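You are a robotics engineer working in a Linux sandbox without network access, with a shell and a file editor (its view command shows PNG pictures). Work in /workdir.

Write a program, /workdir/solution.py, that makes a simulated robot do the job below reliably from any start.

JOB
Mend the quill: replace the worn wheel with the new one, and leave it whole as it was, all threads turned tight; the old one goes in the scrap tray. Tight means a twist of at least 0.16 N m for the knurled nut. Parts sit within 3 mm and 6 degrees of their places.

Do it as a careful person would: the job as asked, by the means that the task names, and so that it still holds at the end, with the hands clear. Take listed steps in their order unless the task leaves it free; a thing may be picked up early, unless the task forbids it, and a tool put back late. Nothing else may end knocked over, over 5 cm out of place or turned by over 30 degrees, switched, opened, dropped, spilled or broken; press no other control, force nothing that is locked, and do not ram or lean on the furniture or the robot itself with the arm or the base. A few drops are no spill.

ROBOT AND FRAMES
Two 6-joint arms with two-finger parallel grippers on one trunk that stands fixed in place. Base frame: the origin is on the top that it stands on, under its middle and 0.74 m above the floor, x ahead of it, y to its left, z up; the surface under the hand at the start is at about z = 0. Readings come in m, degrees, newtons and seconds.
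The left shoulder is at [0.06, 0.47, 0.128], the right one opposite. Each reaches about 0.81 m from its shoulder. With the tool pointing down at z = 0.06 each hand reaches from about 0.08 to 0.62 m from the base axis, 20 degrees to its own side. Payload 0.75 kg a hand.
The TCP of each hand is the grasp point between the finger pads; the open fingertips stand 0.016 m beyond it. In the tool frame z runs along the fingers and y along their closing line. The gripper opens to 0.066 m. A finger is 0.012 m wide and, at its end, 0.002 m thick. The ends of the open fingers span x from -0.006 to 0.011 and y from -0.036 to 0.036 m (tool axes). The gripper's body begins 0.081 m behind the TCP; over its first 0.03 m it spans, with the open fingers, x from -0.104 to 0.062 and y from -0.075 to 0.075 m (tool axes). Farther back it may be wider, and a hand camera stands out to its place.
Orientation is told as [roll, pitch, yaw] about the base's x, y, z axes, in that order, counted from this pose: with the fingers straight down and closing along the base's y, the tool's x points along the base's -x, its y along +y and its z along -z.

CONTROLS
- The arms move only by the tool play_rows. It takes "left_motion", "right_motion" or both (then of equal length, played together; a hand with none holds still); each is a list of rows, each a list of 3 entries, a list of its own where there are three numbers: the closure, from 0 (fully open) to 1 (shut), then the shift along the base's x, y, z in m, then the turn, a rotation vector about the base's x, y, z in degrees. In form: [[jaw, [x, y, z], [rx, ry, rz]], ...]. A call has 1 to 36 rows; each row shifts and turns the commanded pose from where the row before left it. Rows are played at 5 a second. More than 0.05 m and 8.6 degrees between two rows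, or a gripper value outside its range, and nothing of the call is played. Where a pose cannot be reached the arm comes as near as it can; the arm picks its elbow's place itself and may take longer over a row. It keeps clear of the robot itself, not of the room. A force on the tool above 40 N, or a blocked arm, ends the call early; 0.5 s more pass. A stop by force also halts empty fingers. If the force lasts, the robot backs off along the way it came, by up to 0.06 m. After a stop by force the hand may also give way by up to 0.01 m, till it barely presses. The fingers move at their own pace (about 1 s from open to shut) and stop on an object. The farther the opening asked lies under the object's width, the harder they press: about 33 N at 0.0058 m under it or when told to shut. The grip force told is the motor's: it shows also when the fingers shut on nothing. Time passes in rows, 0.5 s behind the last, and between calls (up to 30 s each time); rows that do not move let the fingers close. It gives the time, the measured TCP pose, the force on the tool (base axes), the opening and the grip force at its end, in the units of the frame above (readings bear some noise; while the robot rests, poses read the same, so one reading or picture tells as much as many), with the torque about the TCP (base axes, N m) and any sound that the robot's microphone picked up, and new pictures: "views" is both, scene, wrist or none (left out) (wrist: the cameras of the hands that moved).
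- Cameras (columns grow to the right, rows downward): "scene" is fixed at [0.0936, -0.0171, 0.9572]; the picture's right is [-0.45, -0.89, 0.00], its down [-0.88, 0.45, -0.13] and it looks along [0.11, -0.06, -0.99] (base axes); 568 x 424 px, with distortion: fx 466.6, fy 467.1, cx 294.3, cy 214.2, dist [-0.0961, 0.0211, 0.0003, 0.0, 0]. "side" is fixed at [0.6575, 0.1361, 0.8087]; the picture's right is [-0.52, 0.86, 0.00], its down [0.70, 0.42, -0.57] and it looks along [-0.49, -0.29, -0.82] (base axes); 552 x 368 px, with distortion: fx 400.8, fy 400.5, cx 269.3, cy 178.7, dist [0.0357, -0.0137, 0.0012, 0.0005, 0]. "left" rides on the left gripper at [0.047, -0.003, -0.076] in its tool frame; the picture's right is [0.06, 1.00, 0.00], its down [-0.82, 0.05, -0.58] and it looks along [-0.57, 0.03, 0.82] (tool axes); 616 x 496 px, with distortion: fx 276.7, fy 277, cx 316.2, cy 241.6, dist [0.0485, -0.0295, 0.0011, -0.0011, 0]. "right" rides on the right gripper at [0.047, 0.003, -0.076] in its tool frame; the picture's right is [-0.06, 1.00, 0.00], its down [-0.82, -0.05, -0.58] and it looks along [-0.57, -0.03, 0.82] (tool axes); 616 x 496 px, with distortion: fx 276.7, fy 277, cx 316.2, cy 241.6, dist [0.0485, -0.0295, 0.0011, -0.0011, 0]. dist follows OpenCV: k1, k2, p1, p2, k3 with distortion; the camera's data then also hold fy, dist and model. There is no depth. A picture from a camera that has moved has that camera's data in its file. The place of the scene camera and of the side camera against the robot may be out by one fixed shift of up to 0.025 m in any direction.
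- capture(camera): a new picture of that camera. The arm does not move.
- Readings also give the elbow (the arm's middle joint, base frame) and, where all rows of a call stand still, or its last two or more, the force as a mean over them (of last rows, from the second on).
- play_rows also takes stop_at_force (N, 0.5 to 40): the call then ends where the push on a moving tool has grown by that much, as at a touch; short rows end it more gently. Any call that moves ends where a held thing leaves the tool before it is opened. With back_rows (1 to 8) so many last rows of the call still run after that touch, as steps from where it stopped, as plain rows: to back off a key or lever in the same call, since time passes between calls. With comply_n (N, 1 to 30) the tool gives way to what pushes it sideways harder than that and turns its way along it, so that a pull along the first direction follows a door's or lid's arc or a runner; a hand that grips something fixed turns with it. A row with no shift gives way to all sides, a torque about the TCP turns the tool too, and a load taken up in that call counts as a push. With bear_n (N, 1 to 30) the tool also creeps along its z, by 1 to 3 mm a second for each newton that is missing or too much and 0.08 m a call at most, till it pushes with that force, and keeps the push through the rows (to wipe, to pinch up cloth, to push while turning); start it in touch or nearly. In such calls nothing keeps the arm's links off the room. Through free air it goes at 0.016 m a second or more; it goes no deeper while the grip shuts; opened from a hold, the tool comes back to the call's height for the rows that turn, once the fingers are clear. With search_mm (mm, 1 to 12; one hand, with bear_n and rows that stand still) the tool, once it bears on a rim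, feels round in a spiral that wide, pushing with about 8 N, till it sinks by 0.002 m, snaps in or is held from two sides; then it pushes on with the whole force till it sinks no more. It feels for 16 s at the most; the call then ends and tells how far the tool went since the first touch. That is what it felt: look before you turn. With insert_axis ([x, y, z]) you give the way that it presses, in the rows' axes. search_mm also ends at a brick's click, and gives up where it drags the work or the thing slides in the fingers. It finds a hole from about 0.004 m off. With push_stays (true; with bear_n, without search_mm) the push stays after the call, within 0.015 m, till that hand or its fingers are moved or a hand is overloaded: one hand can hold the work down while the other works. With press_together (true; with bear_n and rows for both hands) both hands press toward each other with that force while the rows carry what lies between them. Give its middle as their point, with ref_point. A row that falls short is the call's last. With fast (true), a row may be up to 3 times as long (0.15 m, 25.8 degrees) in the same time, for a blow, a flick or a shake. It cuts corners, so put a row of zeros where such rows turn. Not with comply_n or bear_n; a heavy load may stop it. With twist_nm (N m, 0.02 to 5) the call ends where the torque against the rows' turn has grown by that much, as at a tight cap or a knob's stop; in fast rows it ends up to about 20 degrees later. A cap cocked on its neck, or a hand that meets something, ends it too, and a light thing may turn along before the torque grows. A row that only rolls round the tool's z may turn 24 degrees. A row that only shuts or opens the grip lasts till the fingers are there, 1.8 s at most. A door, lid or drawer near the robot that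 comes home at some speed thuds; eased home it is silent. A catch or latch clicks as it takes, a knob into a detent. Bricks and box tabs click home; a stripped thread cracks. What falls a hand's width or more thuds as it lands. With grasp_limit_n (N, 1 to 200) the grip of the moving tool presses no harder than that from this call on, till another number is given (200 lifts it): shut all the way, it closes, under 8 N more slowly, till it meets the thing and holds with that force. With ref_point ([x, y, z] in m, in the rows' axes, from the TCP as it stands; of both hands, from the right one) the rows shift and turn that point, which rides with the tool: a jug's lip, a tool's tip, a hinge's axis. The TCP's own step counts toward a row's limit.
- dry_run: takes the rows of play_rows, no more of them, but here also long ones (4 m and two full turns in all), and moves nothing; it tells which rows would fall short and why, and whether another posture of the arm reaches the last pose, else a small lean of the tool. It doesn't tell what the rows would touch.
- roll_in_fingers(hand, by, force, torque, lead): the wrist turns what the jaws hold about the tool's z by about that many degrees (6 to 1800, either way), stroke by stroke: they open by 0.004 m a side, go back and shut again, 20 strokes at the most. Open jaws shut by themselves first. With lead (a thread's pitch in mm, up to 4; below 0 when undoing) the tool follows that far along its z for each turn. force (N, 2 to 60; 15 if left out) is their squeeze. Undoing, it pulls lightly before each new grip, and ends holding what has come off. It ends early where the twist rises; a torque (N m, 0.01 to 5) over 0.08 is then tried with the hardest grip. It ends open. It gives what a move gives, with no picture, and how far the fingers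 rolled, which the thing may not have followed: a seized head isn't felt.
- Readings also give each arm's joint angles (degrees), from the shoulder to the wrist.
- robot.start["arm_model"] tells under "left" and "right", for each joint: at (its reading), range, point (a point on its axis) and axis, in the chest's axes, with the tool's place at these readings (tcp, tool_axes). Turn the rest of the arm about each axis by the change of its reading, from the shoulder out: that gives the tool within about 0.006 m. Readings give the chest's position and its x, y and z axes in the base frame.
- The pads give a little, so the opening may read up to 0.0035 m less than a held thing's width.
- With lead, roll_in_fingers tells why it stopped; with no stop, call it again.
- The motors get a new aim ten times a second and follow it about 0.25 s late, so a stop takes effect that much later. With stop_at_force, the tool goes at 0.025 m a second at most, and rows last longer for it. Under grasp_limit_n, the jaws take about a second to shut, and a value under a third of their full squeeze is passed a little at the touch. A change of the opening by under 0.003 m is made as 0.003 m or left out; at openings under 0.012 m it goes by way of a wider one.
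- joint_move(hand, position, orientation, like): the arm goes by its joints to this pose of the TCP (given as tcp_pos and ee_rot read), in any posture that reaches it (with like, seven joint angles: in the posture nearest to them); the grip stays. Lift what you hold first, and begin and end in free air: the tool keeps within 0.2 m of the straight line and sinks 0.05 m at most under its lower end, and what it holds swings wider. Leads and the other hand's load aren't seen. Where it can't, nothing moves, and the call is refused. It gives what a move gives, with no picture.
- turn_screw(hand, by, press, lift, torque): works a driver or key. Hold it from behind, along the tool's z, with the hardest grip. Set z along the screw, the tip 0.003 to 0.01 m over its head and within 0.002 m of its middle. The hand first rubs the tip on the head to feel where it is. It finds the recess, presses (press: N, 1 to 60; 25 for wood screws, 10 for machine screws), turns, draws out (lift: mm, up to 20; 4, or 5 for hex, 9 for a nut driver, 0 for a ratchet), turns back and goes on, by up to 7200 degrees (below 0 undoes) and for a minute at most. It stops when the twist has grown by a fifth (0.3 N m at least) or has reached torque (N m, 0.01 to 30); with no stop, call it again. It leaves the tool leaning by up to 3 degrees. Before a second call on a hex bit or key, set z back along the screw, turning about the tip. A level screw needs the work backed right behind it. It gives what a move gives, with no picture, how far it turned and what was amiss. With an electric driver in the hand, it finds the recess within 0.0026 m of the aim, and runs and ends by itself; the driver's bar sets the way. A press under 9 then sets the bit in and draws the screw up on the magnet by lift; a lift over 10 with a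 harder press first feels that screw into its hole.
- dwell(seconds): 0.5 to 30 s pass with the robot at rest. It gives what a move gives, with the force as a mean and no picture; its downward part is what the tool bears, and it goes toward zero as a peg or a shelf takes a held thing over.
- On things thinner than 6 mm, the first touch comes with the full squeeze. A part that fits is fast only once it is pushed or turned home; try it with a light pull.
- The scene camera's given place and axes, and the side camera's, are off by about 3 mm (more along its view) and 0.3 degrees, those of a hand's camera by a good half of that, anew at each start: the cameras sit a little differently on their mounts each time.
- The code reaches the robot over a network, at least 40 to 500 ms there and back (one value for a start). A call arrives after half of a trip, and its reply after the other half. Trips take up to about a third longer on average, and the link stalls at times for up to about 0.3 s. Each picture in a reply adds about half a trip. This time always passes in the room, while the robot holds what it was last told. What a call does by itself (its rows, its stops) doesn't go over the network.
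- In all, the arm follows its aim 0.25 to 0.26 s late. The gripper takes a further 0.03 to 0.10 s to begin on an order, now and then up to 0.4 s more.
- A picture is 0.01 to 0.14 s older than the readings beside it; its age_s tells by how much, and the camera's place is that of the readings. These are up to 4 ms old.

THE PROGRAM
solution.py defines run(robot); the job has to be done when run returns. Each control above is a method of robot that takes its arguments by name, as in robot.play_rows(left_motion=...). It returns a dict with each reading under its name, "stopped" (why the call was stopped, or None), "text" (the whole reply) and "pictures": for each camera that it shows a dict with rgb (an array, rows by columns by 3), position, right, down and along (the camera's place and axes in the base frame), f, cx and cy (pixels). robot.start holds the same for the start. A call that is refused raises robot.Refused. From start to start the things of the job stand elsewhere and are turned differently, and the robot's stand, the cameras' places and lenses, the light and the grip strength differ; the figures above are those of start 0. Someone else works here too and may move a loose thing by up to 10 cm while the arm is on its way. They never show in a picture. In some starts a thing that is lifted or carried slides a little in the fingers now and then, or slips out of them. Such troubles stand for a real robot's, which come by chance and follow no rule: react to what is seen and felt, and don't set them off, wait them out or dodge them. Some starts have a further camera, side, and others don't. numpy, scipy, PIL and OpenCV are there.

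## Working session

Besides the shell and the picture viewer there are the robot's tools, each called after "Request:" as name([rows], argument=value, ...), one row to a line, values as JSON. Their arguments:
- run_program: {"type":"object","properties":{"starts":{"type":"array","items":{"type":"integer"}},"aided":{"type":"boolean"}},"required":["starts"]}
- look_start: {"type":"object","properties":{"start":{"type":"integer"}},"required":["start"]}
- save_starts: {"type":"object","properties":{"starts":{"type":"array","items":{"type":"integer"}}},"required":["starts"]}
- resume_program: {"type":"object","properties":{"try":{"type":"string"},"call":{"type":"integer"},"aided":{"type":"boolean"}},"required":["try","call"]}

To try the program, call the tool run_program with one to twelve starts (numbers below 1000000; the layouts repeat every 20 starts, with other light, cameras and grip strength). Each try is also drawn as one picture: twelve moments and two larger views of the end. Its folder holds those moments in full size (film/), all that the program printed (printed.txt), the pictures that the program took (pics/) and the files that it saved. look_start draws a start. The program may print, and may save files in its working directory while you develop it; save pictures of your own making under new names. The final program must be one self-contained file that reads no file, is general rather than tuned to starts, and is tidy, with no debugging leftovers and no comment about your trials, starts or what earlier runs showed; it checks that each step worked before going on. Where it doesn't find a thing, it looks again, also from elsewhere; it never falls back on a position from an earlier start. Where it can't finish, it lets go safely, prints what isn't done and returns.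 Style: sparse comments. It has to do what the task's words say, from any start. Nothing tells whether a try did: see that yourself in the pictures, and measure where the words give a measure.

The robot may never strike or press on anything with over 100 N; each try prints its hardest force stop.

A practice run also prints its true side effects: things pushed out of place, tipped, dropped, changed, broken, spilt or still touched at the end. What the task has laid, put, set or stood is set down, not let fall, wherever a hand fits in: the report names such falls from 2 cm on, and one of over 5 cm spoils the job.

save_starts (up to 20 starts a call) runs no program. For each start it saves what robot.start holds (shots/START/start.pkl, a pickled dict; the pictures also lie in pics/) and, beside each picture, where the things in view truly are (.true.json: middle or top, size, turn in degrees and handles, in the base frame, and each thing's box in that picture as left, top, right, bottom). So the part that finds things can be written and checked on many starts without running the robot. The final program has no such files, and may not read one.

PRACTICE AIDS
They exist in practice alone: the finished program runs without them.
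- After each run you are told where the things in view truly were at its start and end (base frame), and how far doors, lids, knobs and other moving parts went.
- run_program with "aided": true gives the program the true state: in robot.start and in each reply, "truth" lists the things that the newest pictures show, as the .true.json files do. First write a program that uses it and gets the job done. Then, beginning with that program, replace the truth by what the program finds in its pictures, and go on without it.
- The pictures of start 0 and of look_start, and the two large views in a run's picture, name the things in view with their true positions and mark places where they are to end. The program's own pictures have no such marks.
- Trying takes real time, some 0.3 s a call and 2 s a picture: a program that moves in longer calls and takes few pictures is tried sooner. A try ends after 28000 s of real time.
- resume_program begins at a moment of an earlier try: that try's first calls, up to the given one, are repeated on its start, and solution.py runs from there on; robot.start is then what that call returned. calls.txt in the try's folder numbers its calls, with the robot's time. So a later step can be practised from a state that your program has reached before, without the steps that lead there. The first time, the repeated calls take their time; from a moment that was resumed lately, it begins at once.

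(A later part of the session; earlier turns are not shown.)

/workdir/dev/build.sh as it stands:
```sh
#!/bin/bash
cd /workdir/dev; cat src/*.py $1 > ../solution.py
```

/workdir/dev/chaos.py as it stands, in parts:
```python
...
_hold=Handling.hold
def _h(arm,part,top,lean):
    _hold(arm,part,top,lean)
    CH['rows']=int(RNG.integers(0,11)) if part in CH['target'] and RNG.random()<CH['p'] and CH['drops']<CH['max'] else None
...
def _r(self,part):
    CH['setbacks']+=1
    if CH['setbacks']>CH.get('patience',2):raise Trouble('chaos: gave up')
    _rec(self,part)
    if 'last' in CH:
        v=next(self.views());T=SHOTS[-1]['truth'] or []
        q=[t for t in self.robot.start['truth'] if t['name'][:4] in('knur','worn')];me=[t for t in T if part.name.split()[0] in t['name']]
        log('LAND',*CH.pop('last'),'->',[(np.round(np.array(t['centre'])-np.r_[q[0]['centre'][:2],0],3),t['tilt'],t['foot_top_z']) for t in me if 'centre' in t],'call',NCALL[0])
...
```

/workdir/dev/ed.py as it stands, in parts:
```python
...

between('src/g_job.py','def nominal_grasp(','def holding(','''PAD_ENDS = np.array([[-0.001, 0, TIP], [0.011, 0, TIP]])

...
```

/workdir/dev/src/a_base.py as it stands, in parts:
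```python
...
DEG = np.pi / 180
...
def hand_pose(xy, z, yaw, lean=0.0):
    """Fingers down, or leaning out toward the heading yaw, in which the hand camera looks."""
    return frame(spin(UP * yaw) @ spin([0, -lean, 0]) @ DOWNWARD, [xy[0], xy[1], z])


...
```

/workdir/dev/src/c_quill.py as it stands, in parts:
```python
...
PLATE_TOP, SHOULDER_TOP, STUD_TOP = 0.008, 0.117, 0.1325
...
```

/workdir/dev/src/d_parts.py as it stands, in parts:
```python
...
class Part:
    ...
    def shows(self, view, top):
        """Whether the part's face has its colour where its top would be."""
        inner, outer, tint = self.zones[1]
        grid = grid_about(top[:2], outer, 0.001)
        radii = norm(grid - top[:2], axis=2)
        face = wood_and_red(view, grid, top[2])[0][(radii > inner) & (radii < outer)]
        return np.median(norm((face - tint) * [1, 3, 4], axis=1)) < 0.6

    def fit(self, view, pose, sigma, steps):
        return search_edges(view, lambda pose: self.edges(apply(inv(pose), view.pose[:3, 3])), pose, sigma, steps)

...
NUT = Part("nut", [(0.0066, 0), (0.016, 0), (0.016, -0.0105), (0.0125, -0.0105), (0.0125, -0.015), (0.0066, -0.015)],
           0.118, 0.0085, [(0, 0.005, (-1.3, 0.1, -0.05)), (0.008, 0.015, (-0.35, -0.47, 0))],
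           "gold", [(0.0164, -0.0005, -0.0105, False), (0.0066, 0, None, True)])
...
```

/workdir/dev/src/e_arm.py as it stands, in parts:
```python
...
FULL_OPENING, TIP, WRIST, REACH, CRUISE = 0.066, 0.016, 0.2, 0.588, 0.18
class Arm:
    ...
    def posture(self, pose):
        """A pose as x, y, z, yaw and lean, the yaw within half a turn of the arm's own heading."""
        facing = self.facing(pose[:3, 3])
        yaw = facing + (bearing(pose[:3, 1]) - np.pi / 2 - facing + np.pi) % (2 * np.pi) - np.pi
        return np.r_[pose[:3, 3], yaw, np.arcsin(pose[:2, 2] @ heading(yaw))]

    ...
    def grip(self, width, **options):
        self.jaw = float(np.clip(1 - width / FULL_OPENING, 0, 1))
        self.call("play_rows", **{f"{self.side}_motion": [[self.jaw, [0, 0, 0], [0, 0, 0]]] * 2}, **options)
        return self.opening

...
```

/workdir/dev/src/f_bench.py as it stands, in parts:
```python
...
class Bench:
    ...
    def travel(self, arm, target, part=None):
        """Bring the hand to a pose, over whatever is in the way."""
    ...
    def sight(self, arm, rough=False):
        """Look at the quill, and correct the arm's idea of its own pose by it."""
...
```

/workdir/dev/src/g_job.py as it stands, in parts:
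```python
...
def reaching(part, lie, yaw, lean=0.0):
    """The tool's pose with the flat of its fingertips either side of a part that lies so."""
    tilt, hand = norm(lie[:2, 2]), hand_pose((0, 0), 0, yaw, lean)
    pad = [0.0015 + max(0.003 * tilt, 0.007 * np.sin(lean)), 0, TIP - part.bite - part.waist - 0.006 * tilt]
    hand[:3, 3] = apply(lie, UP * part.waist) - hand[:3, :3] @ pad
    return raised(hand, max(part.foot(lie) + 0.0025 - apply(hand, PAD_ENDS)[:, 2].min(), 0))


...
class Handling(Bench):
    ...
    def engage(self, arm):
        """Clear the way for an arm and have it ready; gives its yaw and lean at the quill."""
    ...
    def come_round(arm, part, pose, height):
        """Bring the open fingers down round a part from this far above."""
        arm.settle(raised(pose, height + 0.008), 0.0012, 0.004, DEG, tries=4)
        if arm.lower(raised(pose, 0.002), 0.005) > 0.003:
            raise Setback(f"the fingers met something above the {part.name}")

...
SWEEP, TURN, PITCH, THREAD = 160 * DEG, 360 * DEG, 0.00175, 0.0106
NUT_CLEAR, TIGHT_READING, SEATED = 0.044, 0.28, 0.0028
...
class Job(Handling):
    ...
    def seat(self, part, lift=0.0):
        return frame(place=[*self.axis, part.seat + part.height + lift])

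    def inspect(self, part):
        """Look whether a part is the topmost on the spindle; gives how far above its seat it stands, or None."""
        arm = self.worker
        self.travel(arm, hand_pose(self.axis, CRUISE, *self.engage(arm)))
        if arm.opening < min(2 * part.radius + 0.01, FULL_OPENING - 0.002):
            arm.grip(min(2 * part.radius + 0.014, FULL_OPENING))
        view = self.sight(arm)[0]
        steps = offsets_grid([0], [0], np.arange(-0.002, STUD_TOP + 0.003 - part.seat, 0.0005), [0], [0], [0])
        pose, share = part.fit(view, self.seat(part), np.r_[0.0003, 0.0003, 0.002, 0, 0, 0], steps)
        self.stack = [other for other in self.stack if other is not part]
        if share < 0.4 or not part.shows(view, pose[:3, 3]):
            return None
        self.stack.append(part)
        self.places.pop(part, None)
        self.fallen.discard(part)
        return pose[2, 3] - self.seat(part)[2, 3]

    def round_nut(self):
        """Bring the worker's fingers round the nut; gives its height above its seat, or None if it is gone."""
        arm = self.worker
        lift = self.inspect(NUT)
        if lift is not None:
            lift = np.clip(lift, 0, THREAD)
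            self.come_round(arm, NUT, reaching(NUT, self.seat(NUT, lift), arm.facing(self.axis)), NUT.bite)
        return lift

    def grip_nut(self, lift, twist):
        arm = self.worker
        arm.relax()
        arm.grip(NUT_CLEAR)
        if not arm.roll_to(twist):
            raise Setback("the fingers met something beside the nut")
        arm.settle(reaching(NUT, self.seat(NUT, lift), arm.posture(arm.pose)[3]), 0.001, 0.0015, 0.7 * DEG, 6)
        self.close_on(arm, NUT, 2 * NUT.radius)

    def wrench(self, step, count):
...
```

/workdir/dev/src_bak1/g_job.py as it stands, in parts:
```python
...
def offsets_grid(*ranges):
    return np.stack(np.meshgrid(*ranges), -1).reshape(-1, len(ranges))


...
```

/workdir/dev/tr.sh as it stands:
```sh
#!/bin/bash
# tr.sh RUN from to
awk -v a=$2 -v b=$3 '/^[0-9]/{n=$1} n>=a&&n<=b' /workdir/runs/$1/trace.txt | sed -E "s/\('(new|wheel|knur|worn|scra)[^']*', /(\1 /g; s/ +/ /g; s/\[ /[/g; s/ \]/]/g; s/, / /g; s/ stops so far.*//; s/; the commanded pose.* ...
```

```bash
cd /workdir; bash dev/tr.sh 023_start56 204 244 190; grep -c . runs/023_start56/trace.txt; bash dev/tr.sh 023_start56 188 192 190
```

```text
204 t284 l fetch.pick.take.settle tcp [-66.9 190. 29.8] yaw -56 tilt [-0.3 0.6] F [-3.8 4.7 3.5] Tz 0.06 op 0.0659 0.0 
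205 t285 l fetch.pick.take.settle tcp [-65.8 188.8 31.7] yaw -56 tilt [-0. -0.1] F [0.2 -3.5 -6.7] Tz -0.05 op 0.0659 0.1 
206 t286 l pick.take.close_on.relax tcp [-65.3 188.9 31.8] yaw -57 tilt [-0.1 -0.2] F [-1.5 -1. -4.] Tz -0.02 op 0.0659 0.1 
207 t287 l pick.take.close_on.grip tcp [-65.5 188.6 31.9] yaw -57 tilt [-0.2 -0.3] F [-0.3 -2.4 1.] Tz -0.03 op 0.0551 32.8 
208 t288 l fetch.pick.lift.move tcp [-64.7 187.3 72.] yaw -56 tilt [0.1 -0.7] foot [-66. 189. 41.] ax [-0. 0.6] F [-0.9 -0.8 -7.9] Tz -0.02 op 0.0515 0.0 
=== checkpoint slide_on_new_208 call 208
209 t289 l fit_on.slide_on.travel.move tcp [-63. 184.3 76.2] yaw -56 tilt [0.4 -0.8] F [1.4 0.4 0.1] Tz 0.05 op 0.0 25.5 stopped in row 1 (left hand): the held thing left the tool
!!! Trying again: the new wheel slipped out of the fingers
=== checkpoint recover_new_209 call 209
210 t291 l recover.clear_hands.grip tcp [-63.3 184.4 76.3] yaw -57 tilt [0.4 -0.8] F [-1.4 1.6 0.] Tz 0.0 op 0.0655 0.0 
211 t292 l recover.clear_hands.lift.move tcp [-65.1 187.2 128.7] yaw -57 tilt [-0.4 0.1] F [-0.9 -1.3 -7.6] Tz 0.01 op 0.0655 0.0 
212 t294 l check.inspect.travel.move tcp [1.9 -1.5 172.7] yaw -62 tilt [-0.3 0.9] F [-5.7 12.3 -4.1] Tz 0.0 op 0.0655 0.1 
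 travel miss [1.86 -1.48 -7.3 0.89 0.25 0.43]
213 t295 l check.inspect.sight.look tcp [2.3 -2.6 172.5] yaw -62 tilt [-0.3 1.] F [-4.8 12.5 -5.1] Tz 0.0 op 0.0655 0.1 
 truth [(new [0.202 0.29 0.016] 0) (wheel [0.309 0.258 0.005] 0) (knur [0.121 0.099 0.008] 0) (worn [0.238 -0.124 0.02] 0) (scra [0.232 -0.12 0.013] 0)]
 learn surprise [-0.49 -1.5 0.12 0.44 -0.17 0.05]
 sight True
 fit new wheel moved [-0.28 0.24 17.32 -0. -0. -0.] share 0.11
 inspect new wheel None
214 t299 l views.park.travel.move tcp [123.5 384.9 252.4] yaw -0 tilt [0.1 -0.2] F [-10.2 0.2 -7.3] Tz 0.02 op 0.0655 0.0 
 travel miss [-0.41 1.38 2.39 -0.23 -0.13 -0.22]
215 capture
 changes [array([-60. 194.]) array([-92. 190.]) array([24. 142.])]
216 t301 l recover.locate.grip tcp [123.8 385.5 252.7] yaw -0 tilt [0.1 -0.2] F [-8.5 -1.3 -6.2] Tz 0.03 op 0.0655 0.1 
217 t306 l recover.locate.travel.move tcp [-37.6 200.5 179.7] yaw -164 tilt [-2.3 0.5] F [0.9 0.2 6.4] Tz 0.04 op 0.0655 0.1 
 travel miss [-1.6 -0.61 4.66 0.51 2.3 -0.07]
218 t307 l recover.locate.look tcp [-37.9 200.3 179.4] yaw -164 tilt [-2.2 0.5] F [1.3 0.4 6.4] Tz 0.05 op 0.0655 0.0 
 truth [(new [0.202 0.29 0.016] 0) (wheel [0.309 0.258 0.005] 0) (knur [0.121 0.099 0.008] 0) (worn [0.238 -0.124 0.02] 0)]
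219 t310 l recover.locate.travel.move tcp [-74.9 216.1 177.5] yaw -54 tilt [0.5 1.7] F [5.2 -5.3 0.] Tz -0.03 op 0.0655 0.0 
 travel miss [-0. 2. 2.46 1.68 -0.49 -0.16]
220 t311 l recover.locate.look tcp [-75.1 216.2 177.4] yaw -53 tilt [0.4 1.8] F [5.8 -6.6 1.] Tz -0.01 op 0.0655 0.0 
 truth [(new [0.202 0.29 0.016] 0) (wheel [0.309 0.258 0.005] 0) (knur [0.121 0.099 0.008] 0) (worn [0.238 -0.124 0.02] 0)]
221 t315 l recover.locate.travel.move tcp [-72.5 170.9 172.9] yaw 57 tilt [-0.1 1.4] F [-3.1 7.8 -2.8] Tz 0.0 op 0.0655 0.0 
 travel miss [1.29 -2.24 -2.12 1.39 0.1 0.11]
222 t316 l recover.locate.look tcp [-72.1 170.1 172.8] yaw 57 tilt [-0.1 1.4] F [-2. 7.9 -4.9] Tz -0.04 op 0.0655 0.0 
 truth [(new [0.202 0.29 0.016] 0) (wheel [0.309 0.258 0.005] 0) (knur [0.121 0.099 0.008] 0) (worn [0.238 -0.124 0.02] 0) (scra [0.232 -0.12 0.013] 0)]
 lie new wheel mid [-63.3 191.7 15.8] axis [0.01 0. 1.] tilt 1 score 1.82
=== checkpoint fit_on_new_222 call 222
223 t318 l fit_on.fetch.locate.grip tcp [-72. 169.6 173.3] yaw 57 tilt [-0. 1.4] F [-2.6 5.9 -3.2] Tz -0.02 op 0.0655 0.1 
224 t324 l fetch.locate.travel.move tcp [-40.5 201.4 175.4] yaw -164 tilt [-0.3 1.8] F [0.1 -1.1 -0.4] Tz 0.05 op 0.0655 0.0 
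 travel miss [-1.26 2.91 0.42 1.77 0.31 0.57]
225 t325 l fit_on.fetch.locate.look tcp [-40. 201.8 175.5] yaw -164 tilt [-0.4 1.7] F [-1.8 -2. -1.5] Tz 0.03 op 0.0655 0.2 
 truth [(new [0.202 0.29 0.016] 0) (wheel [0.309 0.258 0.005] 0) (knur [0.121 0.099 0.008] 0) (worn [0.238 -0.124 0.02] 0)]
226 t329 l fetch.locate.travel.move tcp [-79. 210.8 175.8] yaw -55 tilt [0. 1.3] F [6.3 -7.1 3.4] Tz 0.01 op 0.0655 0.1 
 travel miss [-1.13 -1.26 0.81 1.32 -0.05 -0.14]
227 t330 l fit_on.fetch.locate.look tcp [-79.3 210.9 176.1] yaw -54 tilt [0.1 1.3] F [5.3 -7.5 1.4] Tz -0.06 op 0.0655 0.0 
 truth [(new [0.202 0.29 0.016] 0) (wheel [0.309 0.258 0.005] 0) (knur [0.121 0.099 0.008] 0) (worn [0.238 -0.124 0.02] 0)]
228 t333 l fetch.locate.travel.move tcp [-76.7 171.1 172.8] yaw 56 tilt [-0.3 1.5] F [-3.7 8.2 -3.7] Tz 0.01 op 0.0655 0.2 
 travel miss [0.72 -0.04 -2.21 1.52 0.35 0.02]
229 t334 l fit_on.fetch.locate.look tcp [-76.7 170.8 173.] yaw 56 tilt [-0.3 1.5] F [-3.4 7.7 -3.2] Tz -0.02 op 0.0655 0.0 
 truth [(new [0.202 0.29 0.016] 0) (wheel [0.309 0.258 0.005] 0) (knur [0.121 0.099 0.008] 0) (worn [0.238 -0.124 0.02] 0) (scra [0.232 -0.12 0.013] 0)]
 lie new wheel mid [-63.2 191.9 16.] axis [-0. -0.01 1.] tilt 0 score 1.85
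 way_to [-54. 0.]
230 t336 l fit_on.fetch.pick.grip tcp [-76.3 170.3 173.7] yaw 56 tilt [-0.2 1.4] F [-3. 6.1 -2.7] Tz -0.02 op 0.0655 0.0 
231 t340 l fetch.pick.travel.move tcp [-63.9 192.2 98.9] yaw -54 tilt [-1.7 0.8] F [0. -2.7 4.7] Tz 0.03 op 0.0655 0.0 
 travel miss [-1.58 1.61 -1.04 0.79 1.74 -0.]
232 t341 l fit_on.fetch.pick.look tcp [-63.8 192.4 98.7] yaw -55 tilt [-1.7 0.8] F [-0.7 -1.1 4.7] Tz 0.01 op 0.0655 0.0 
 truth [(new [0.202 0.29 0.016] 0) (wheel [0.309 0.258 0.005] 0) (knur [0.121 0.099 0.008] 0) (worn [0.238 -0.124 0.02] 0) (scra [0.232 -0.12 0.013] 0)]
 lie new wheel mid [-63.4 191.6 18.] axis [-0. 0.02 1.] tilt 1 score 1.90
233 t342 l fetch.pick.travel.move tcp [-62.3 189.3 67.5] yaw -54 tilt [-0. 0.] F [1.7 -0.7 4.9] Tz -0.01 op 0.0655 0.0 
 travel miss [0.18 -1. 1.45 0.02 0.01 0.24]
234 t343 l fit_on.fetch.pick.look tcp [-62.2 189.3 66.6] yaw -54 tilt [0. 0.] F [1.2 0.2 6.2] Tz 0.02 op 0.0655 0.0 
 truth [(new [0.202 0.29 0.016] 0) (wheel [0.309 0.258 0.005] 0) (knur [0.121 0.099 0.008] 0) (worn [0.238 -0.124 0.02] 0) (scra [0.232 -0.12 0.013] 0)]
 lie new wheel mid [-63.4 191. 17.9] axis [0. 0.06 1.] tilt 4 score 1.82
235 t344 l pick.take.come_round.settle tcp [-62.5 189.5 60.5] yaw -55 tilt [0. 0.] F [0. -2.1 6.1] Tz 0.04 op 0.0655 0.1 
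236 t345 l take.come_round.lower.move tcp [-63.4 191.1 55.8] yaw -54 tilt [-0. 0.] F [0.5 -1.7 6.2] Tz 0.09 op 0.0655 0.0 
237 t346 l take.come_round.lower.move tcp [-62.4 190.5 49.3] yaw -55 tilt [0. 0.] F [1.1 -0.8 6.1] Tz 0.05 op 0.0655 0.1 
238 t347 l take.come_round.lower.move tcp [-63.3 191.8 43.2] yaw -54 tilt [0.1 0.1] F [1.9 0.1 6.2] Tz 0.05 op 0.0655 0.0 
239 t348 l take.come_round.lower.move tcp [-63.2 190.5 37.7] yaw -54 tilt [-0.3 0.1] F [-1.2 -0.6 5.6] Tz 0.01 op 0.0655 0.0 
240 t349 l take.come_round.lower.move tcp [-63.8 191.4 32.3] yaw -54 tilt [-0.2 0.1] F [0.6 -1.2 5.5] Tz 0.0 op 0.0655 0.0 
 lower left -1.2
241 t350 l fetch.pick.take.settle tcp [-61.8 189.9 30.8] yaw -54 tilt [0.2 -0.3] F [0.4 0.6 6.] Tz -0.03 op 0.0655 0.1 
242 t351 l pick.take.close_on.relax tcp [-61.6 189. 30.8] yaw -54 tilt [0.3 -0.5] F [2.5 -5.9 0.3] Tz 0.01 op 0.0655 0.1 
243 t353 l pick.take.close_on.grip tcp [-61.4 189.3 30.7] yaw -54 tilt [0.3 -0.5] F [3.6 -8. 3.5] Tz -0.03 op 0.0547 32.7 
244 t354 l fetch.pick.lift.move tcp [-61.5 191.2 68.5] yaw -55 tilt [0.4 -0.6] foot [-62.5 192.6 39.6] ax [-1.7 2.4] F [-1. -0.5 -10.6] Tz -0.06 op 0.0547 32.9 
=== checkpoint slide_on_new_244 call 244
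654
188 t260 r scrap.lift.move tcp [-25.5 -227.6 123.1] yaw 143 tilt [-23. 17.9] F [0.4 -0.6 -6.4] Tz -0.14 op 0.0659 0.1 
189 t261 r scrap.look tcp [-25.4 -227.5 123.6] yaw 143 tilt [-22.9 18.] F [-0.1 0.9 -6.] Tz -0.13 op 0.0659 0.0 
 truth [(new [0.197 0.289 0.016] 0) (wheel [0.309 0.258 0.005] 0) (knur [0.121 0.099 0.008] 0) (worn [0.238 -0.124 0.02] 0) (scra [0.232 -0.12 0.013] 0)]
 in_tray False [(0.7344577 array([0.238 -0.116]))]
190 t268 r views.park.travel.move tcp [124.9 -601.5 251.1] yaw 1 tilt [-1.4 -1.2] F [-9.4 1. -5.7] Tz 0.04 op 0.0659 0.1 
 travel miss [1.02 1.98 1.05 -1.15 1.39 0.68]
191 capture
 in_tray True [(0.93089813 array([0.235 -0.117]))]
=== checkpoint fit_on_new_191 call 191
 way_to [-56. 0.]
192 t270 l fit_on.fetch.pick.grip tcp [127.4 386. 251.7] yaw 0 tilt [0. -0.1] F [-1.1 -0.5 -0.7] Tz 0.05 op 0.0659 0.1 
```

```bash
cd /workdir/dev; cat sub.py; python3 - <<'E'
from sub import *
import re
p='src/g_job.py';s=open(p).read()
a=s.index('    def inspect(self, part):');b=s.index('    def grip_nut(')
s=s[:a]+'''    def inspect(self, part):
        """Look whether a part is the topmost on the spindle; gives how far above its seat it stands, or None.

        Unless it is seen to be seated, the answer is confirmed from other sides.
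        """
        arm, lifts, gone = self.worker, [], 1.0
        yaw = self.engage(arm)[0]
        steps = offsets_grid([0], [0], np.arange(-0.002, STUD_TOP + 0.003 - part.seat, 0.0005), [0], [0], [0])
        for turn in (0, 40 * DEG, -40 * DEG):
            self.travel(arm, hand_pose(self.axis, CRUISE, yaw + turn))
            if arm.opening < min(2 * part.radius + 0.01, FULL_OPENING - 0.002):
                arm.grip(min(2 * part.radius + 0.014, FULL_OPENING))
            view = self.sight(arm)[0]
            pose, share = part.fit(view, self.seat(part), np.r_[0.0003, 0.0003, 0.002, 0, 0, 0], steps)
            lifts.append(pose[2, 3] - self.seat(part)[2, 3] if share > 0.4 and part.shows(view, pose[:3, 3]) else gone)
            if lifts[0] < SEATED or (turn and np.ptp(lifts) < 0.0015):
                break
        self.stack = [other for other in self.stack if other is not part]
        if np.median(lifts) == gone:
            return None
        self.stack.append(part)
        self.places.pop(part, None)
        self.fallen.discard(part)
        return np.median(lifts)

    def round_nut(self):
        """Bring the worker's fingers round the nut; gives its height above its seat, or None if it is gone."""
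        arm = self.worker
        lift = self.inspect(NUT)
        if lift is not None:
            lift = np.clip(lift, 0, THREAD)
            self.come_round(arm, NUT, reaching(NUT, self.seat(NUT, lift), arm.posture(arm.pose)[3]), NUT.bite)
        return lift

'''+s[b:]
open(p,'w').write(s)
s=open('chaos.py').read()
s=s.replace("def _h(arm,part,top,lean):\n    _hold(arm,part,top,lean)","def _h(arm,part,lie):\n    _hold(arm,part,lie)").replace("CH.get('patience',2)","CH.get('patience',4)").replace("max=8","max=5")
open('chaos.py','w').write(s)
E
./build.sh "tracer.py chaos.py"; grep -n "LAND" ../runs/016*/trace.txt | head -5
```

```text
def sub(p,pairs):
    s=open(p).read()
    for a,b in pairs:
        assert s.count(a)==1,(p,a,s.count(a))
        s=s.replace(a,b)
    open(p,'w').write(s)
def between(p,a,b,new):
    s=open(p).read();i=s.index(a);j=s.index(b,i)
    open(p,'w').write(s[:i]+new+s[j:])
292:LAND worn wheel scrap.travel.move [ 0.013 -0.124  0.166] -> [(array([ 0.046, -0.253,  0.02 ]), 0, [0.004, 0.036])] call 182
343:LAND new wheel fit_on.slide_on.travel.move [0.015 0.085 0.159] -> [(array([0.022, 0.147, 0.016]), 0, [0.0, 0.032])] call 210
```

Request:
run_program(starts=[62], aided=true)

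```text
start 62: the program ran to its end; ended at 935 s after 616 calls; force stops 0; side effects: none; picture: runs/024_start62/film.png
truly, at the start (base frame, m): new wheel middle [0.298, 0.144, 0.016], turned -136.0 degrees; wheel flange middle [0.315, 0.05, 0.113], turned -90.0 degrees; knurled nut middle [0.315, 0.05, 0.126], turned -90.0 degrees; worn wheel middle [0.315, 0.05, 0.092], turned -90.0 degrees; scrap tray top [0.291, -0.139, 0.004], turned -87.0 degrees; scrap tray middle [0.291, -0.139, 0.013], turned -87.0 degrees; leaflet middle [0.547, -0.008, 0.133], turned -80.0 degrees
truly, at the end (base frame, m): new wheel middle [0.315, 0.05, 0.092], turned 130.0 degrees; wheel flange middle [0.315, 0.05, 0.113], turned -94.0 degrees; knurled nut middle [0.315, 0.05, 0.126], turned -180.0 degrees; worn wheel middle [0.285, -0.146, 0.02], turned -55.0 degrees; scrap tray top [0.29, -0.143, 0.004], turned -86.0 degrees; tape measure middle [0.69, -0.42, 0.033], turned -120.0 degrees; scrap tray middle [0.29, -0.143, 0.013], turned -86.0 degrees
Trying again: the worn wheel slipped out of the fingers
Trying again: the worn wheel slipped out of the fingers
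Trying again: the new wheel slipped out of the fingers
Trying again: the new wheel slipped out of the fingers
Trying again: the new wheel slipped out of the fingers
The quill is mended and the worn wheel is in the scrap tray.
```

```bash
cd /workdir; cat > dev/ld.sh <<'E'
# ld.sh RUN.. : drops, landings and what followed
for r in "$@"; do echo "== $r"; grep -h 'LAND\|!!!\|^ *lie\|way_to\|stopped in' /workdir/runs/$r/trace.txt | grep -v 'torque grew' | sed -E 's/ +/ /g; s/\[ /[/g; s/ \]/]/g; s/array//g; s/Trying again: //; s/^([0-9]+) t[0-9]+ (.) ([a-z_.]+) tcp.*stopped in row [0-9]+ \([a-z ]*\): (.{25}).*/STOP \1 \3 \4/; s/ ?lie (.{3})[a-z ]* mid (\[[^]]*\]) axis \[[^]]*\] tilt ([0-9]+) score/ \1\2 t\3/; s/ way_to/ W/; s/LAND ([a-z]+)[a-z_. ]+\[[^]]*\] -> \[\(\(/LAND \1 /' | grep -v 'slipped out' | awk '/^LAND|^!!!|^STOP/{printf "\n"}{printf "%s",$0}END{print ""}' | cut -c1-${W:-330}; done
E
bash dev/ld.sh 024_start62
```

```text
== 024_start62

LAND worn [0. , 0. , 0.092]), 0, [0.076, 0.108])] call 193 wor[-41.6 -102.1 26.7] t34 1.65
LAND worn [-0.04 , -0.099, 0.03]), 41, [-0.007, 0.066])] call 236 wor[-41.7 -101.7 26.5] t33 1.64 W [-87. 0.] wor[-42. -100. 28.8] t31 1.56 wor[-41.4 -100.1 30.6] t35 1.56 W [86. 0.] new[-204.7 190.7 15.1] t0 1.71
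LAND new [-0.205, 0.19 , 0.016]), 0, [0.0, 0.032])] call 315 new[-204.8 190.5 15.] t1 1.67 W [-78. 0.] new[-205. 191.6 17.2] t1 1.70 new[-205.2 191.6 17.6] t1 1.59 new[-194.6 179.3 14.9] t1 1.68
LAND new [-0.195, 0.178, 0.016]), 0, [0.0, 0.032])] call 356 new[-194.3 179.7 15.3] t1 1.71 W [-76. 0.] new[-195. 180.5 17.9] t1 1.71 new[-195.1 180.5 17.7] t1 1.59 new[-177.4 163.7 15.4] t0 1.70
LAND new [-0.177, 0.162, 0.016]), 0, [0.0, 0.032])] call 398 new[-177.2 163.4 14.9] t1 1.73 W [-73. 0.] new[-177.7 164.8 17.6] t2 1.71 new[-177.9 164.8 17.8] t1 1.66 W [-84. 0.] W [-76. 0.]
!!! The quill is mended and the worn wheel is in the scrap tray.
```

Request:
run_program(starts=[63,64,65,66,67,68,69,70,71,72,73,74], aided=true)

```text
start 63: the program ran to its end; ended at 615 s after 432 calls; force stops 0; side effects: none; picture: runs/025_start63/film.png
truly, at the start (base frame, m): new wheel middle [0.381, 0.127, 0.016], turned -167.0 degrees; wheel flange middle [0.265, 0.05, 0.113], turned -90.0 degrees; knurled nut middle [0.265, 0.05, 0.126], turned -90.0 degrees; worn wheel middle [0.265, 0.05, 0.092], turned -90.0 degrees; scrap tray top [0.3, -0.25, 0.004], turned -105.0 degrees; scrap tray middle [0.3, -0.25, 0.013], turned -105.0 degrees; leaflet middle [0.567, 0.132, 0.133], turned -83.0 degrees
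truly, at the end (base frame, m): new wheel middle [0.265, 0.05, 0.092], turned 176.0 degrees; wheel flange middle [0.265, 0.05, 0.113], turned -86.0 degrees; knurled nut middle [0.201, 0.047, 0.016], turned -86.0 degrees; worn wheel middle [0.3, -0.251, 0.02], turned -153.0 degrees; scrap tray top [0.301, -0.25, 0.004], turned -105.0 degrees; dust mask middle [0.62, 0.54, 0.032], turned -65.0 degrees; tape measure middle [0.64, -0.42, 0.033], turned -120.0 degrees; scrap tray middle [0.301, -0.25, 0.013], turned -105.0 degrees; leaflet middle [0.567, 0.132, 0.133], turned -83.0 degrees
Trying again: the nut slipped out of the fingers
Trying again: the nut slipped out of the fingers
Trying again: the nut slipped out of the fingers
Stopped: the nut lies where no hand gets at it
Not done: fitting the nut, tightening the nut

start 64: the program ran to its end; ended at 1014 s after 607 calls; force stops 0; side effects: none; picture: runs/025_start64/film.png
truly, at the start (base frame, m): new wheel middle [0.368, 0.286, 0.016], turned 178.0 degrees; wheel flange middle [0.315, 0.05, 0.113], turned -90.0 degrees; knurled nut middle [0.315, 0.05, 0.126], turned -90.0 degrees; worn wheel middle [0.315, 0.05, 0.092], turned -90.0 degrees; scrap tray top [0.305, -0.183, 0.004], turned -126.0 degrees; scrap tray middle [0.305, -0.183, 0.013], turned -126.0 degrees; leaflet middle [0.563, -0.033, 0.133], turned -102.0 degrees
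truly, at the end (base frame, m): new wheel middle [0.315, 0.05, 0.092], turned 150.0 degrees; wheel flange middle [0.315, 0.05, 0.113], turned -95.0 degrees; knurled nut middle [0.315, 0.05, 0.126], turned -95.0 degrees; worn wheel middle [0.31, -0.188, 0.02], turned -19.0 degrees; scrap tray top [0.305, -0.182, 0.004], turned -126.0 degrees; dust mask middle [0.67, 0.54, 0.032], turned -65.0 degrees; tape measure middle [0.69, -0.42, 0.033], turned -120.0 degrees; scrap tray middle [0.305, -0.182, 0.013], turned -126.0 degrees
Trying again: the nut slipped out of the fingers
Trying again: the nut slipped out of the fingers
Trying again: the nut slipped out of the fingers
Trying again: the nut slipped out of the fingers
Trying again: the nut slipped out of the fingers
The quill is mended and the worn wheel is in the scrap tray.

start 65: the program ran to its end; ended at 914 s after 521 calls; force stops 0; side effects: none; picture: runs/025_start65/film.png
truly, at the start (base frame, m): new wheel middle [0.361, 0.223, 0.016], turned 133.0 degrees; wheel flange middle [0.315, 0.05, 0.113], turned -90.0 degrees; knurled nut middle [0.315, 0.05, 0.126], turned -90.0 degrees; worn wheel middle [0.315, 0.05, 0.092], turned -90.0 degrees; scrap tray top [0.233, -0.161, 0.004], turned -100.0 degrees; scrap tray middle [0.233, -0.161, 0.013], turned -100.0 degrees; leaflet middle [0.611, 0.047, 0.133], turned -96.0 degrees
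truly, at the end (base frame, m): new wheel middle [0.315, 0.05, 0.092], turned 114.0 degrees; wheel flange middle [0.315, 0.05, 0.113], turned -150.0 degrees; knurled nut middle [0.315, 0.05, 0.126], turned 170.0 degrees; worn wheel middle [0.231, -0.161, 0.02], turned -142.0 degrees; scrap tray top [0.233, -0.16, 0.004], turned -100.0 degrees; dust mask middle [0.67, 0.54, 0.032], turned -65.0 degrees; tape measure middle [0.69, -0.42, 0.033], turned -120.0 degrees; scrap tray middle [0.233, -0.16, 0.013], turned -100.0 degrees
Trying again: the flange slipped out of the fingers
Trying again: the flange slipped out of the fingers
Trying again: the flange slipped out of the fingers
The quill is mended and the worn wheel is in the scrap tray.

start 66: the program ran to its end; ended at 558 s after 265 calls; force stops 0; side effects: qw worn on the floor; qw worn was dropped, not set down; picture: runs/025_start66/film.png
truly, at the start (base frame, m): new wheel middle [0.35, 0.365, 0.016], turned -67.0 degrees; wheel flange middle [0.315, 0.1, 0.113], turned -90.0 degrees; knurled nut middle [0.315, 0.1, 0.126], turned -90.0 degrees; worn wheel middle [0.315, 0.1, 0.092], turned -90.0 degrees; scrap tray top [0.385, -0.113, 0.004], turned -80.0 degrees
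truly, at the end (base frame, m): new wheel middle [0.35, 0.365, 0.016], turned -67.0 degrees; wheel flange middle [0.302, 0.254, 0.005], turned -62.0 degrees; knurled nut middle [0.174, 0.092, 0.008], turned 170.0 degrees; worn wheel middle [0.83, -3.323, -0.712], turned -82.0 degrees; scrap tray top [0.39, -0.126, 0.004], turned -74.0 degrees; dust mask middle [0.67, 0.59, 0.032], turned -65.0 degrees; tape measure middle [0.69, -0.37, 0.033], turned -120.0 degrees; scrap tray middle [0.39, -0.126, 0.013], turned -74.0 degrees
Trying again: the worn wheel slipped out of the fingers
Stopped: the worn wheel was not found
Not done: putting it in the scrap tray, fitting the new wheel, fitting the flange, fitting the nut, tightening the nut

start 67: the program ran to its end; ended at 1130 s after 695 calls; force stops 0; side effects: none; picture: runs/025_start67/film.png
truly, at the start (base frame, m): new wheel middle [0.316, 0.301, 0.016], turned -105.0 degrees; wheel flange middle [0.315, 0.05, 0.113], turned -90.0 degrees; knurled nut middle [0.315, 0.05, 0.126], turned -90.0 degrees; worn wheel middle [0.315, 0.05, 0.092], turned -90.0 degrees; scrap tray top [0.306, -0.21, 0.004], turned -71.0 degrees; scrap tray middle [0.306, -0.21, 0.013], turned -71.0 degrees; leaflet middle [0.614, -0.044, 0.133], turned -80.0 degrees
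truly, at the end (base frame, m): new wheel middle [0.315, 0.05, 0.092], turned -131.0 degrees; wheel flange middle [0.315, 0.05, 0.113], turned -90.0 degrees; knurled nut middle [0.315, 0.05, 0.126], turned -104.0 degrees; worn wheel middle [0.305, -0.213, 0.02], turned -126.0 degrees; scrap tray top [0.306, -0.21, 0.004], turned -71.0 degrees; dust mask middle [0.67, 0.54, 0.032], turned -65.0 degrees; scrap tray middle [0.306, -0.21, 0.013], turned -71.0 degrees; tape measure middle [0.69, -0.42, 0.033], turned -120.0 degrees
Trying again: the nut could not be made out
Trying again: the nut slipped out of the fingers
Trying again: the nut slipped out of the fingers
Trying again: the nut slipped out of the fingers
Trying again: the nut slipped out of the fingers
Trying again: the nut slipped out of the fingers
The quill is mended and the worn wheel is in the scrap tray.

start 68: the program ran to its end; ended at 1247 s after 595 calls; force stops 0; side effects: qw nut was dropped, not set down; picture: runs/025_start68/film.png
truly, at the start (base frame, m): new wheel middle [0.399, 0.175, 0.016], turned 129.0 degrees; wheel flange middle [0.265, 0.1, 0.113], turned -90.0 degrees; knurled nut middle [0.265, 0.1, 0.126], turned -90.0 degrees; worn wheel middle [0.265, 0.1, 0.092], turned -90.0 degrees; scrap tray top [0.346, -0.15, 0.004], turned -64.0 degrees; scrap tray middle [0.346, -0.15, 0.013], turned -64.0 degrees; leaflet middle [0.576, 0.024, 0.133], turned -91.0 degrees
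truly, at the end (base frame, m): new wheel middle [0.265, 0.1, 0.092], turned 109.0 degrees; wheel flange middle [0.265, 0.1, 0.113], turned -89.0 degrees; knurled nut middle [0.265, 0.1, 0.126], turned -9.0 degrees; worn wheel middle [0.345, -0.151, 0.02], turned -126.0 degrees; scrap tray top [0.347, -0.149, 0.004], turned -64.0 degrees; dust mask middle [0.62, 0.59, 0.032], turned -65.0 degrees; tape measure middle [0.64, -0.37, 0.033], turned -120.0 degrees; scrap tray middle [0.347, -0.149, 0.013], turned -64.0 degrees
Trying again: the nut slipped out of the fingers
Trying again: the nut slipped out of the fingers
Trying again: the nut slipped out of the fingers
Trying again: the nut slipped out of the fingers
Trying again: the nut slipped out of the fingers
The quill is mended and the worn wheel is in the scrap tray.

start 69: the program ran to its end; ended at 1155 s after 716 calls; force stops 0; side effects: qw nut on the floor; qw flange was dropped, not set down; qw nut was dropped, not set down; picture: runs/025_start69/film.png
truly, at the start (base frame, m): new wheel middle [0.291, 0.24, 0.016], turned -19.0 degrees; wheel flange middle [0.265, 0.0, 0.113], turned -90.0 degrees; knurled nut middle [0.265, 0.0, 0.126], turned -90.0 degrees; worn wheel middle [0.265, 0.0, 0.092], turned -90.0 degrees; scrap tray top [0.268, -0.289, 0.004], turned -78.0 degrees; leaflet middle [0.533, -0.136, 0.133], turned -94.0 degrees; scrap tray middle [0.268, -0.289, 0.013], turned -78.0 degrees
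truly, at the end (base frame, m): 
Trying again: the flange slipped out of the fingers
Trying again: the flange slipped out of the fingers
Trying again: the flange slipped out of the fingers
Trying again: the flange slipped out of the fingers
Trying again: the flange slipped out of the fingers
Trying again: the flange slipped out of the fingers
Trying again: the fingers missed the nut
Stopped: the nut was not found
Not done: fitting the nut, tightening the nut

start 70: the program ran to its end; ended at 433 s after 205 calls; force stops 0; side effects: none; picture: runs/025_start70/film.png
truly, at the start (base frame, m): new wheel middle [0.248, 0.239, 0.016], turned 79.0 degrees; wheel flange middle [0.265, 0.1, 0.113], turned -90.0 degrees; knurled nut middle [0.265, 0.1, 0.126], turned -90.0 degrees; worn wheel middle [0.265, 0.1, 0.092], turned -90.0 degrees; scrap tray top [0.163, -0.08, 0.004], turned -71.0 degrees; leaflet middle [0.509, 0.166, 0.133], turned -86.0 degrees
truly, at the end (base frame, m): new wheel middle [0.248, 0.239, 0.016], turned 79.0 degrees; wheel flange middle [0.265, 0.1, 0.113], turned -90.0 degrees; knurled nut middle [-0.019, 0.116, 0.008], turned -7.0 degrees; worn wheel middle [0.265, 0.1, 0.092], turned -90.0 degrees; scrap tray top [0.163, -0.08, 0.004], turned -71.0 degrees; dust mask middle [0.62, 0.59, 0.032], turned -65.0 degrees; tape measure middle [0.64, -0.37, 0.033], turned -120.0 degrees; leaflet middle [0.519, 0.155, 0.133], turned -86.0 degrees; torch middle [0.63, -0.78, 0.022], turned -78.0 degrees
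Trying again: the nut slipped out of the fingers
Trying again: the nut slipped out of the fingers
Stopped: the nut was not found
Not done: taking the worn wheel off, putting it in the scrap tray, fitting the new wheel, fitting the flange, fitting the nut, tightening the nut

start 71: the program ran to its end; ended at 1043 s after 574 calls; force stops 0; side effects: none; picture: runs/025_start71/film.png
truly, at the start (base frame, m): new wheel middle [0.256, 0.315, 0.016], turned -75.0 degrees; wheel flange middle [0.215, 0.1, 0.113], turned -90.0 degrees; knurled nut middle [0.215, 0.1, 0.126], turned -90.0 degrees; worn wheel middle [0.215, 0.1, 0.092], turned -90.0 degrees; scrap tray top [0.268, -0.073, 0.004], turned -59.0 degrees; tape measure middle [0.59, -0.37, 0.033], turned -120.0 degrees; dust mask middle [0.57, 0.59, 0.032], turned -65.0 degrees
truly, at the end (base frame, m): new wheel middle [0.215, 0.1, 0.092], turned -105.0 degrees; wheel flange middle [0.215, 0.1, 0.113], turned -92.0 degrees; knurled nut middle [0.215, 0.1, 0.126], turned -175.0 degrees; worn wheel middle [0.269, -0.074, 0.02], turned -113.0 degrees; scrap tray top [0.269, -0.072, 0.004], turned -59.0 degrees; dust mask middle [0.57, 0.59, 0.032], turned -65.0 degrees; tape measure middle [0.59, -0.37, 0.033], turned -120.0 degrees; torch middle [0.58, -0.78, 0.022], turned -78.0 degrees
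Trying again: the flange slipped out of the fingers
Trying again: the flange slipped out of the fingers
Trying again: the flange slipped out of the fingers
Trying again: the flange slipped out of the fingers
Trying again: the flange slipped out of the fingers
The quill is mended and the worn wheel is in the scrap tray.

start 72: the program ran to its end; ended at 1009 s after 649 calls; force stops 0; side effects: none; picture: runs/025_start72/film.png
truly, at the start (base frame, m): new wheel middle [0.299, 0.181, 0.016], turned -28.0 degrees; wheel flange middle [0.315, 0.05, 0.113], turned -90.0 degrees; knurled nut middle [0.315, 0.05, 0.126], turned -90.0 degrees; worn wheel middle [0.315, 0.05, 0.092], turned -90.0 degrees; scrap tray top [0.232, -0.16, 0.004], turned -65.0 degrees; scrap tray middle [0.232, -0.16, 0.013], turned -65.0 degrees; leaflet middle [0.567, 0.15, 0.133], turned -73.0 degrees
truly, at the end (base frame, m): 
Trying again: the nut slipped out of the fingers
Trying again: the nut slipped out of the fingers
Trying again: the nut slipped out of the fingers
Trying again: the nut slipped out of the fingers
Trying again: the nut slipped out of the fingers
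The quill is mended and the worn wheel is in the scrap tray.

start 73: the program ran to its end; ended at 795 s after 531 calls; force stops 0; side effects: none; picture: runs/025_start73/film.png
truly, at the start (base frame, m): new wheel middle [0.246, 0.337, 0.016], turned 151.0 degrees; wheel flange middle [0.265, 0.05, 0.113], turned -90.0 degrees; knurled nut middle [0.265, 0.05, 0.126], turned -90.0 degrees; worn wheel middle [0.265, 0.05, 0.092], turned -90.0 degrees; scrap tray top [0.208, -0.172, 0.004], turned -55.0 degrees; scrap tray middle [0.208, -0.172, 0.013], turned -55.0 degrees; leaflet middle [0.539, 0.069, 0.133], turned -109.0 degrees
truly, at the end (base frame, m): new wheel middle [0.265, 0.05, 0.092], turned 124.0 degrees; wheel flange middle [0.265, 0.05, 0.113], turned -90.0 degrees; knurled nut middle [0.265, 0.05, 0.126], turned 68.0 degrees; worn wheel middle [0.207, -0.176, 0.02], turned -96.0 degrees; scrap tray top [0.208, -0.172, 0.004], turned -55.0 degrees; dust mask middle [0.62, 0.54, 0.032], turned -65.0 degrees; tape measure middle [0.64, -0.42, 0.033], turned -120.0 degrees; scrap tray middle [0.208, -0.172, 0.013], turned -55.0 degrees
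Trying again: the nut slipped out of the fingers
Trying again: the nut slipped out of the fingers
Trying again: the nut slipped out of the fingers
Trying again: the nut slipped out of the fingers
Trying again: the nut slipped out of the fingers
The quill is mended and the worn wheel is in the scrap tray.

start 74: the program ran to its end; ended at 357 s after 178 calls; force stops 0; side effects: none; picture: runs/025_start74/film.png
truly, at the start (base frame, m): new wheel middle [0.297, 0.291, 0.016], turned -51.0 degrees; wheel flange middle [0.265, 0.1, 0.113], turned -90.0 degrees; knurled nut middle [0.265, 0.1, 0.126], turned -90.0 degrees; worn wheel middle [0.265, 0.1, 0.092], turned -90.0 degrees; scrap tray top [0.401, -0.159, 0.004], turned -66.0 degrees; scrap tray middle [0.401, -0.159, 0.013], turned -66.0 degrees; leaflet middle [0.557, 0.215, 0.133], turned -78.0 degrees
truly, at the end (base frame, m): new wheel middle [0.297, 0.291, 0.016], turned -51.0 degrees; wheel flange middle [0.265, 0.1, 0.113], turned -90.0 degrees; knurled nut middle [-0.039, 0.168, 0.008], turned 123.0 degrees; worn wheel middle [0.265, 0.1, 0.092], turned -90.0 degrees; scrap tray top [0.401, -0.159, 0.004], turned -66.0 degrees; dust mask middle [0.62, 0.59, 0.032], turned -65.0 degrees; tape measure middle [0.64, -0.37, 0.033], turned -120.0 degrees; leaflet middle [0.621, 0.244, 0.133], turned -90.0 degrees; scrap tray middle [0.401, -0.159, 0.013], turned -66.0 degrees
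Trying again: the nut slipped out of the fingers
Stopped: the nut was not found
Not done: taking the worn wheel off, putting it in the scrap tray, fitting the new wheel, fitting the flange, fitting the nut, tightening the nut
```

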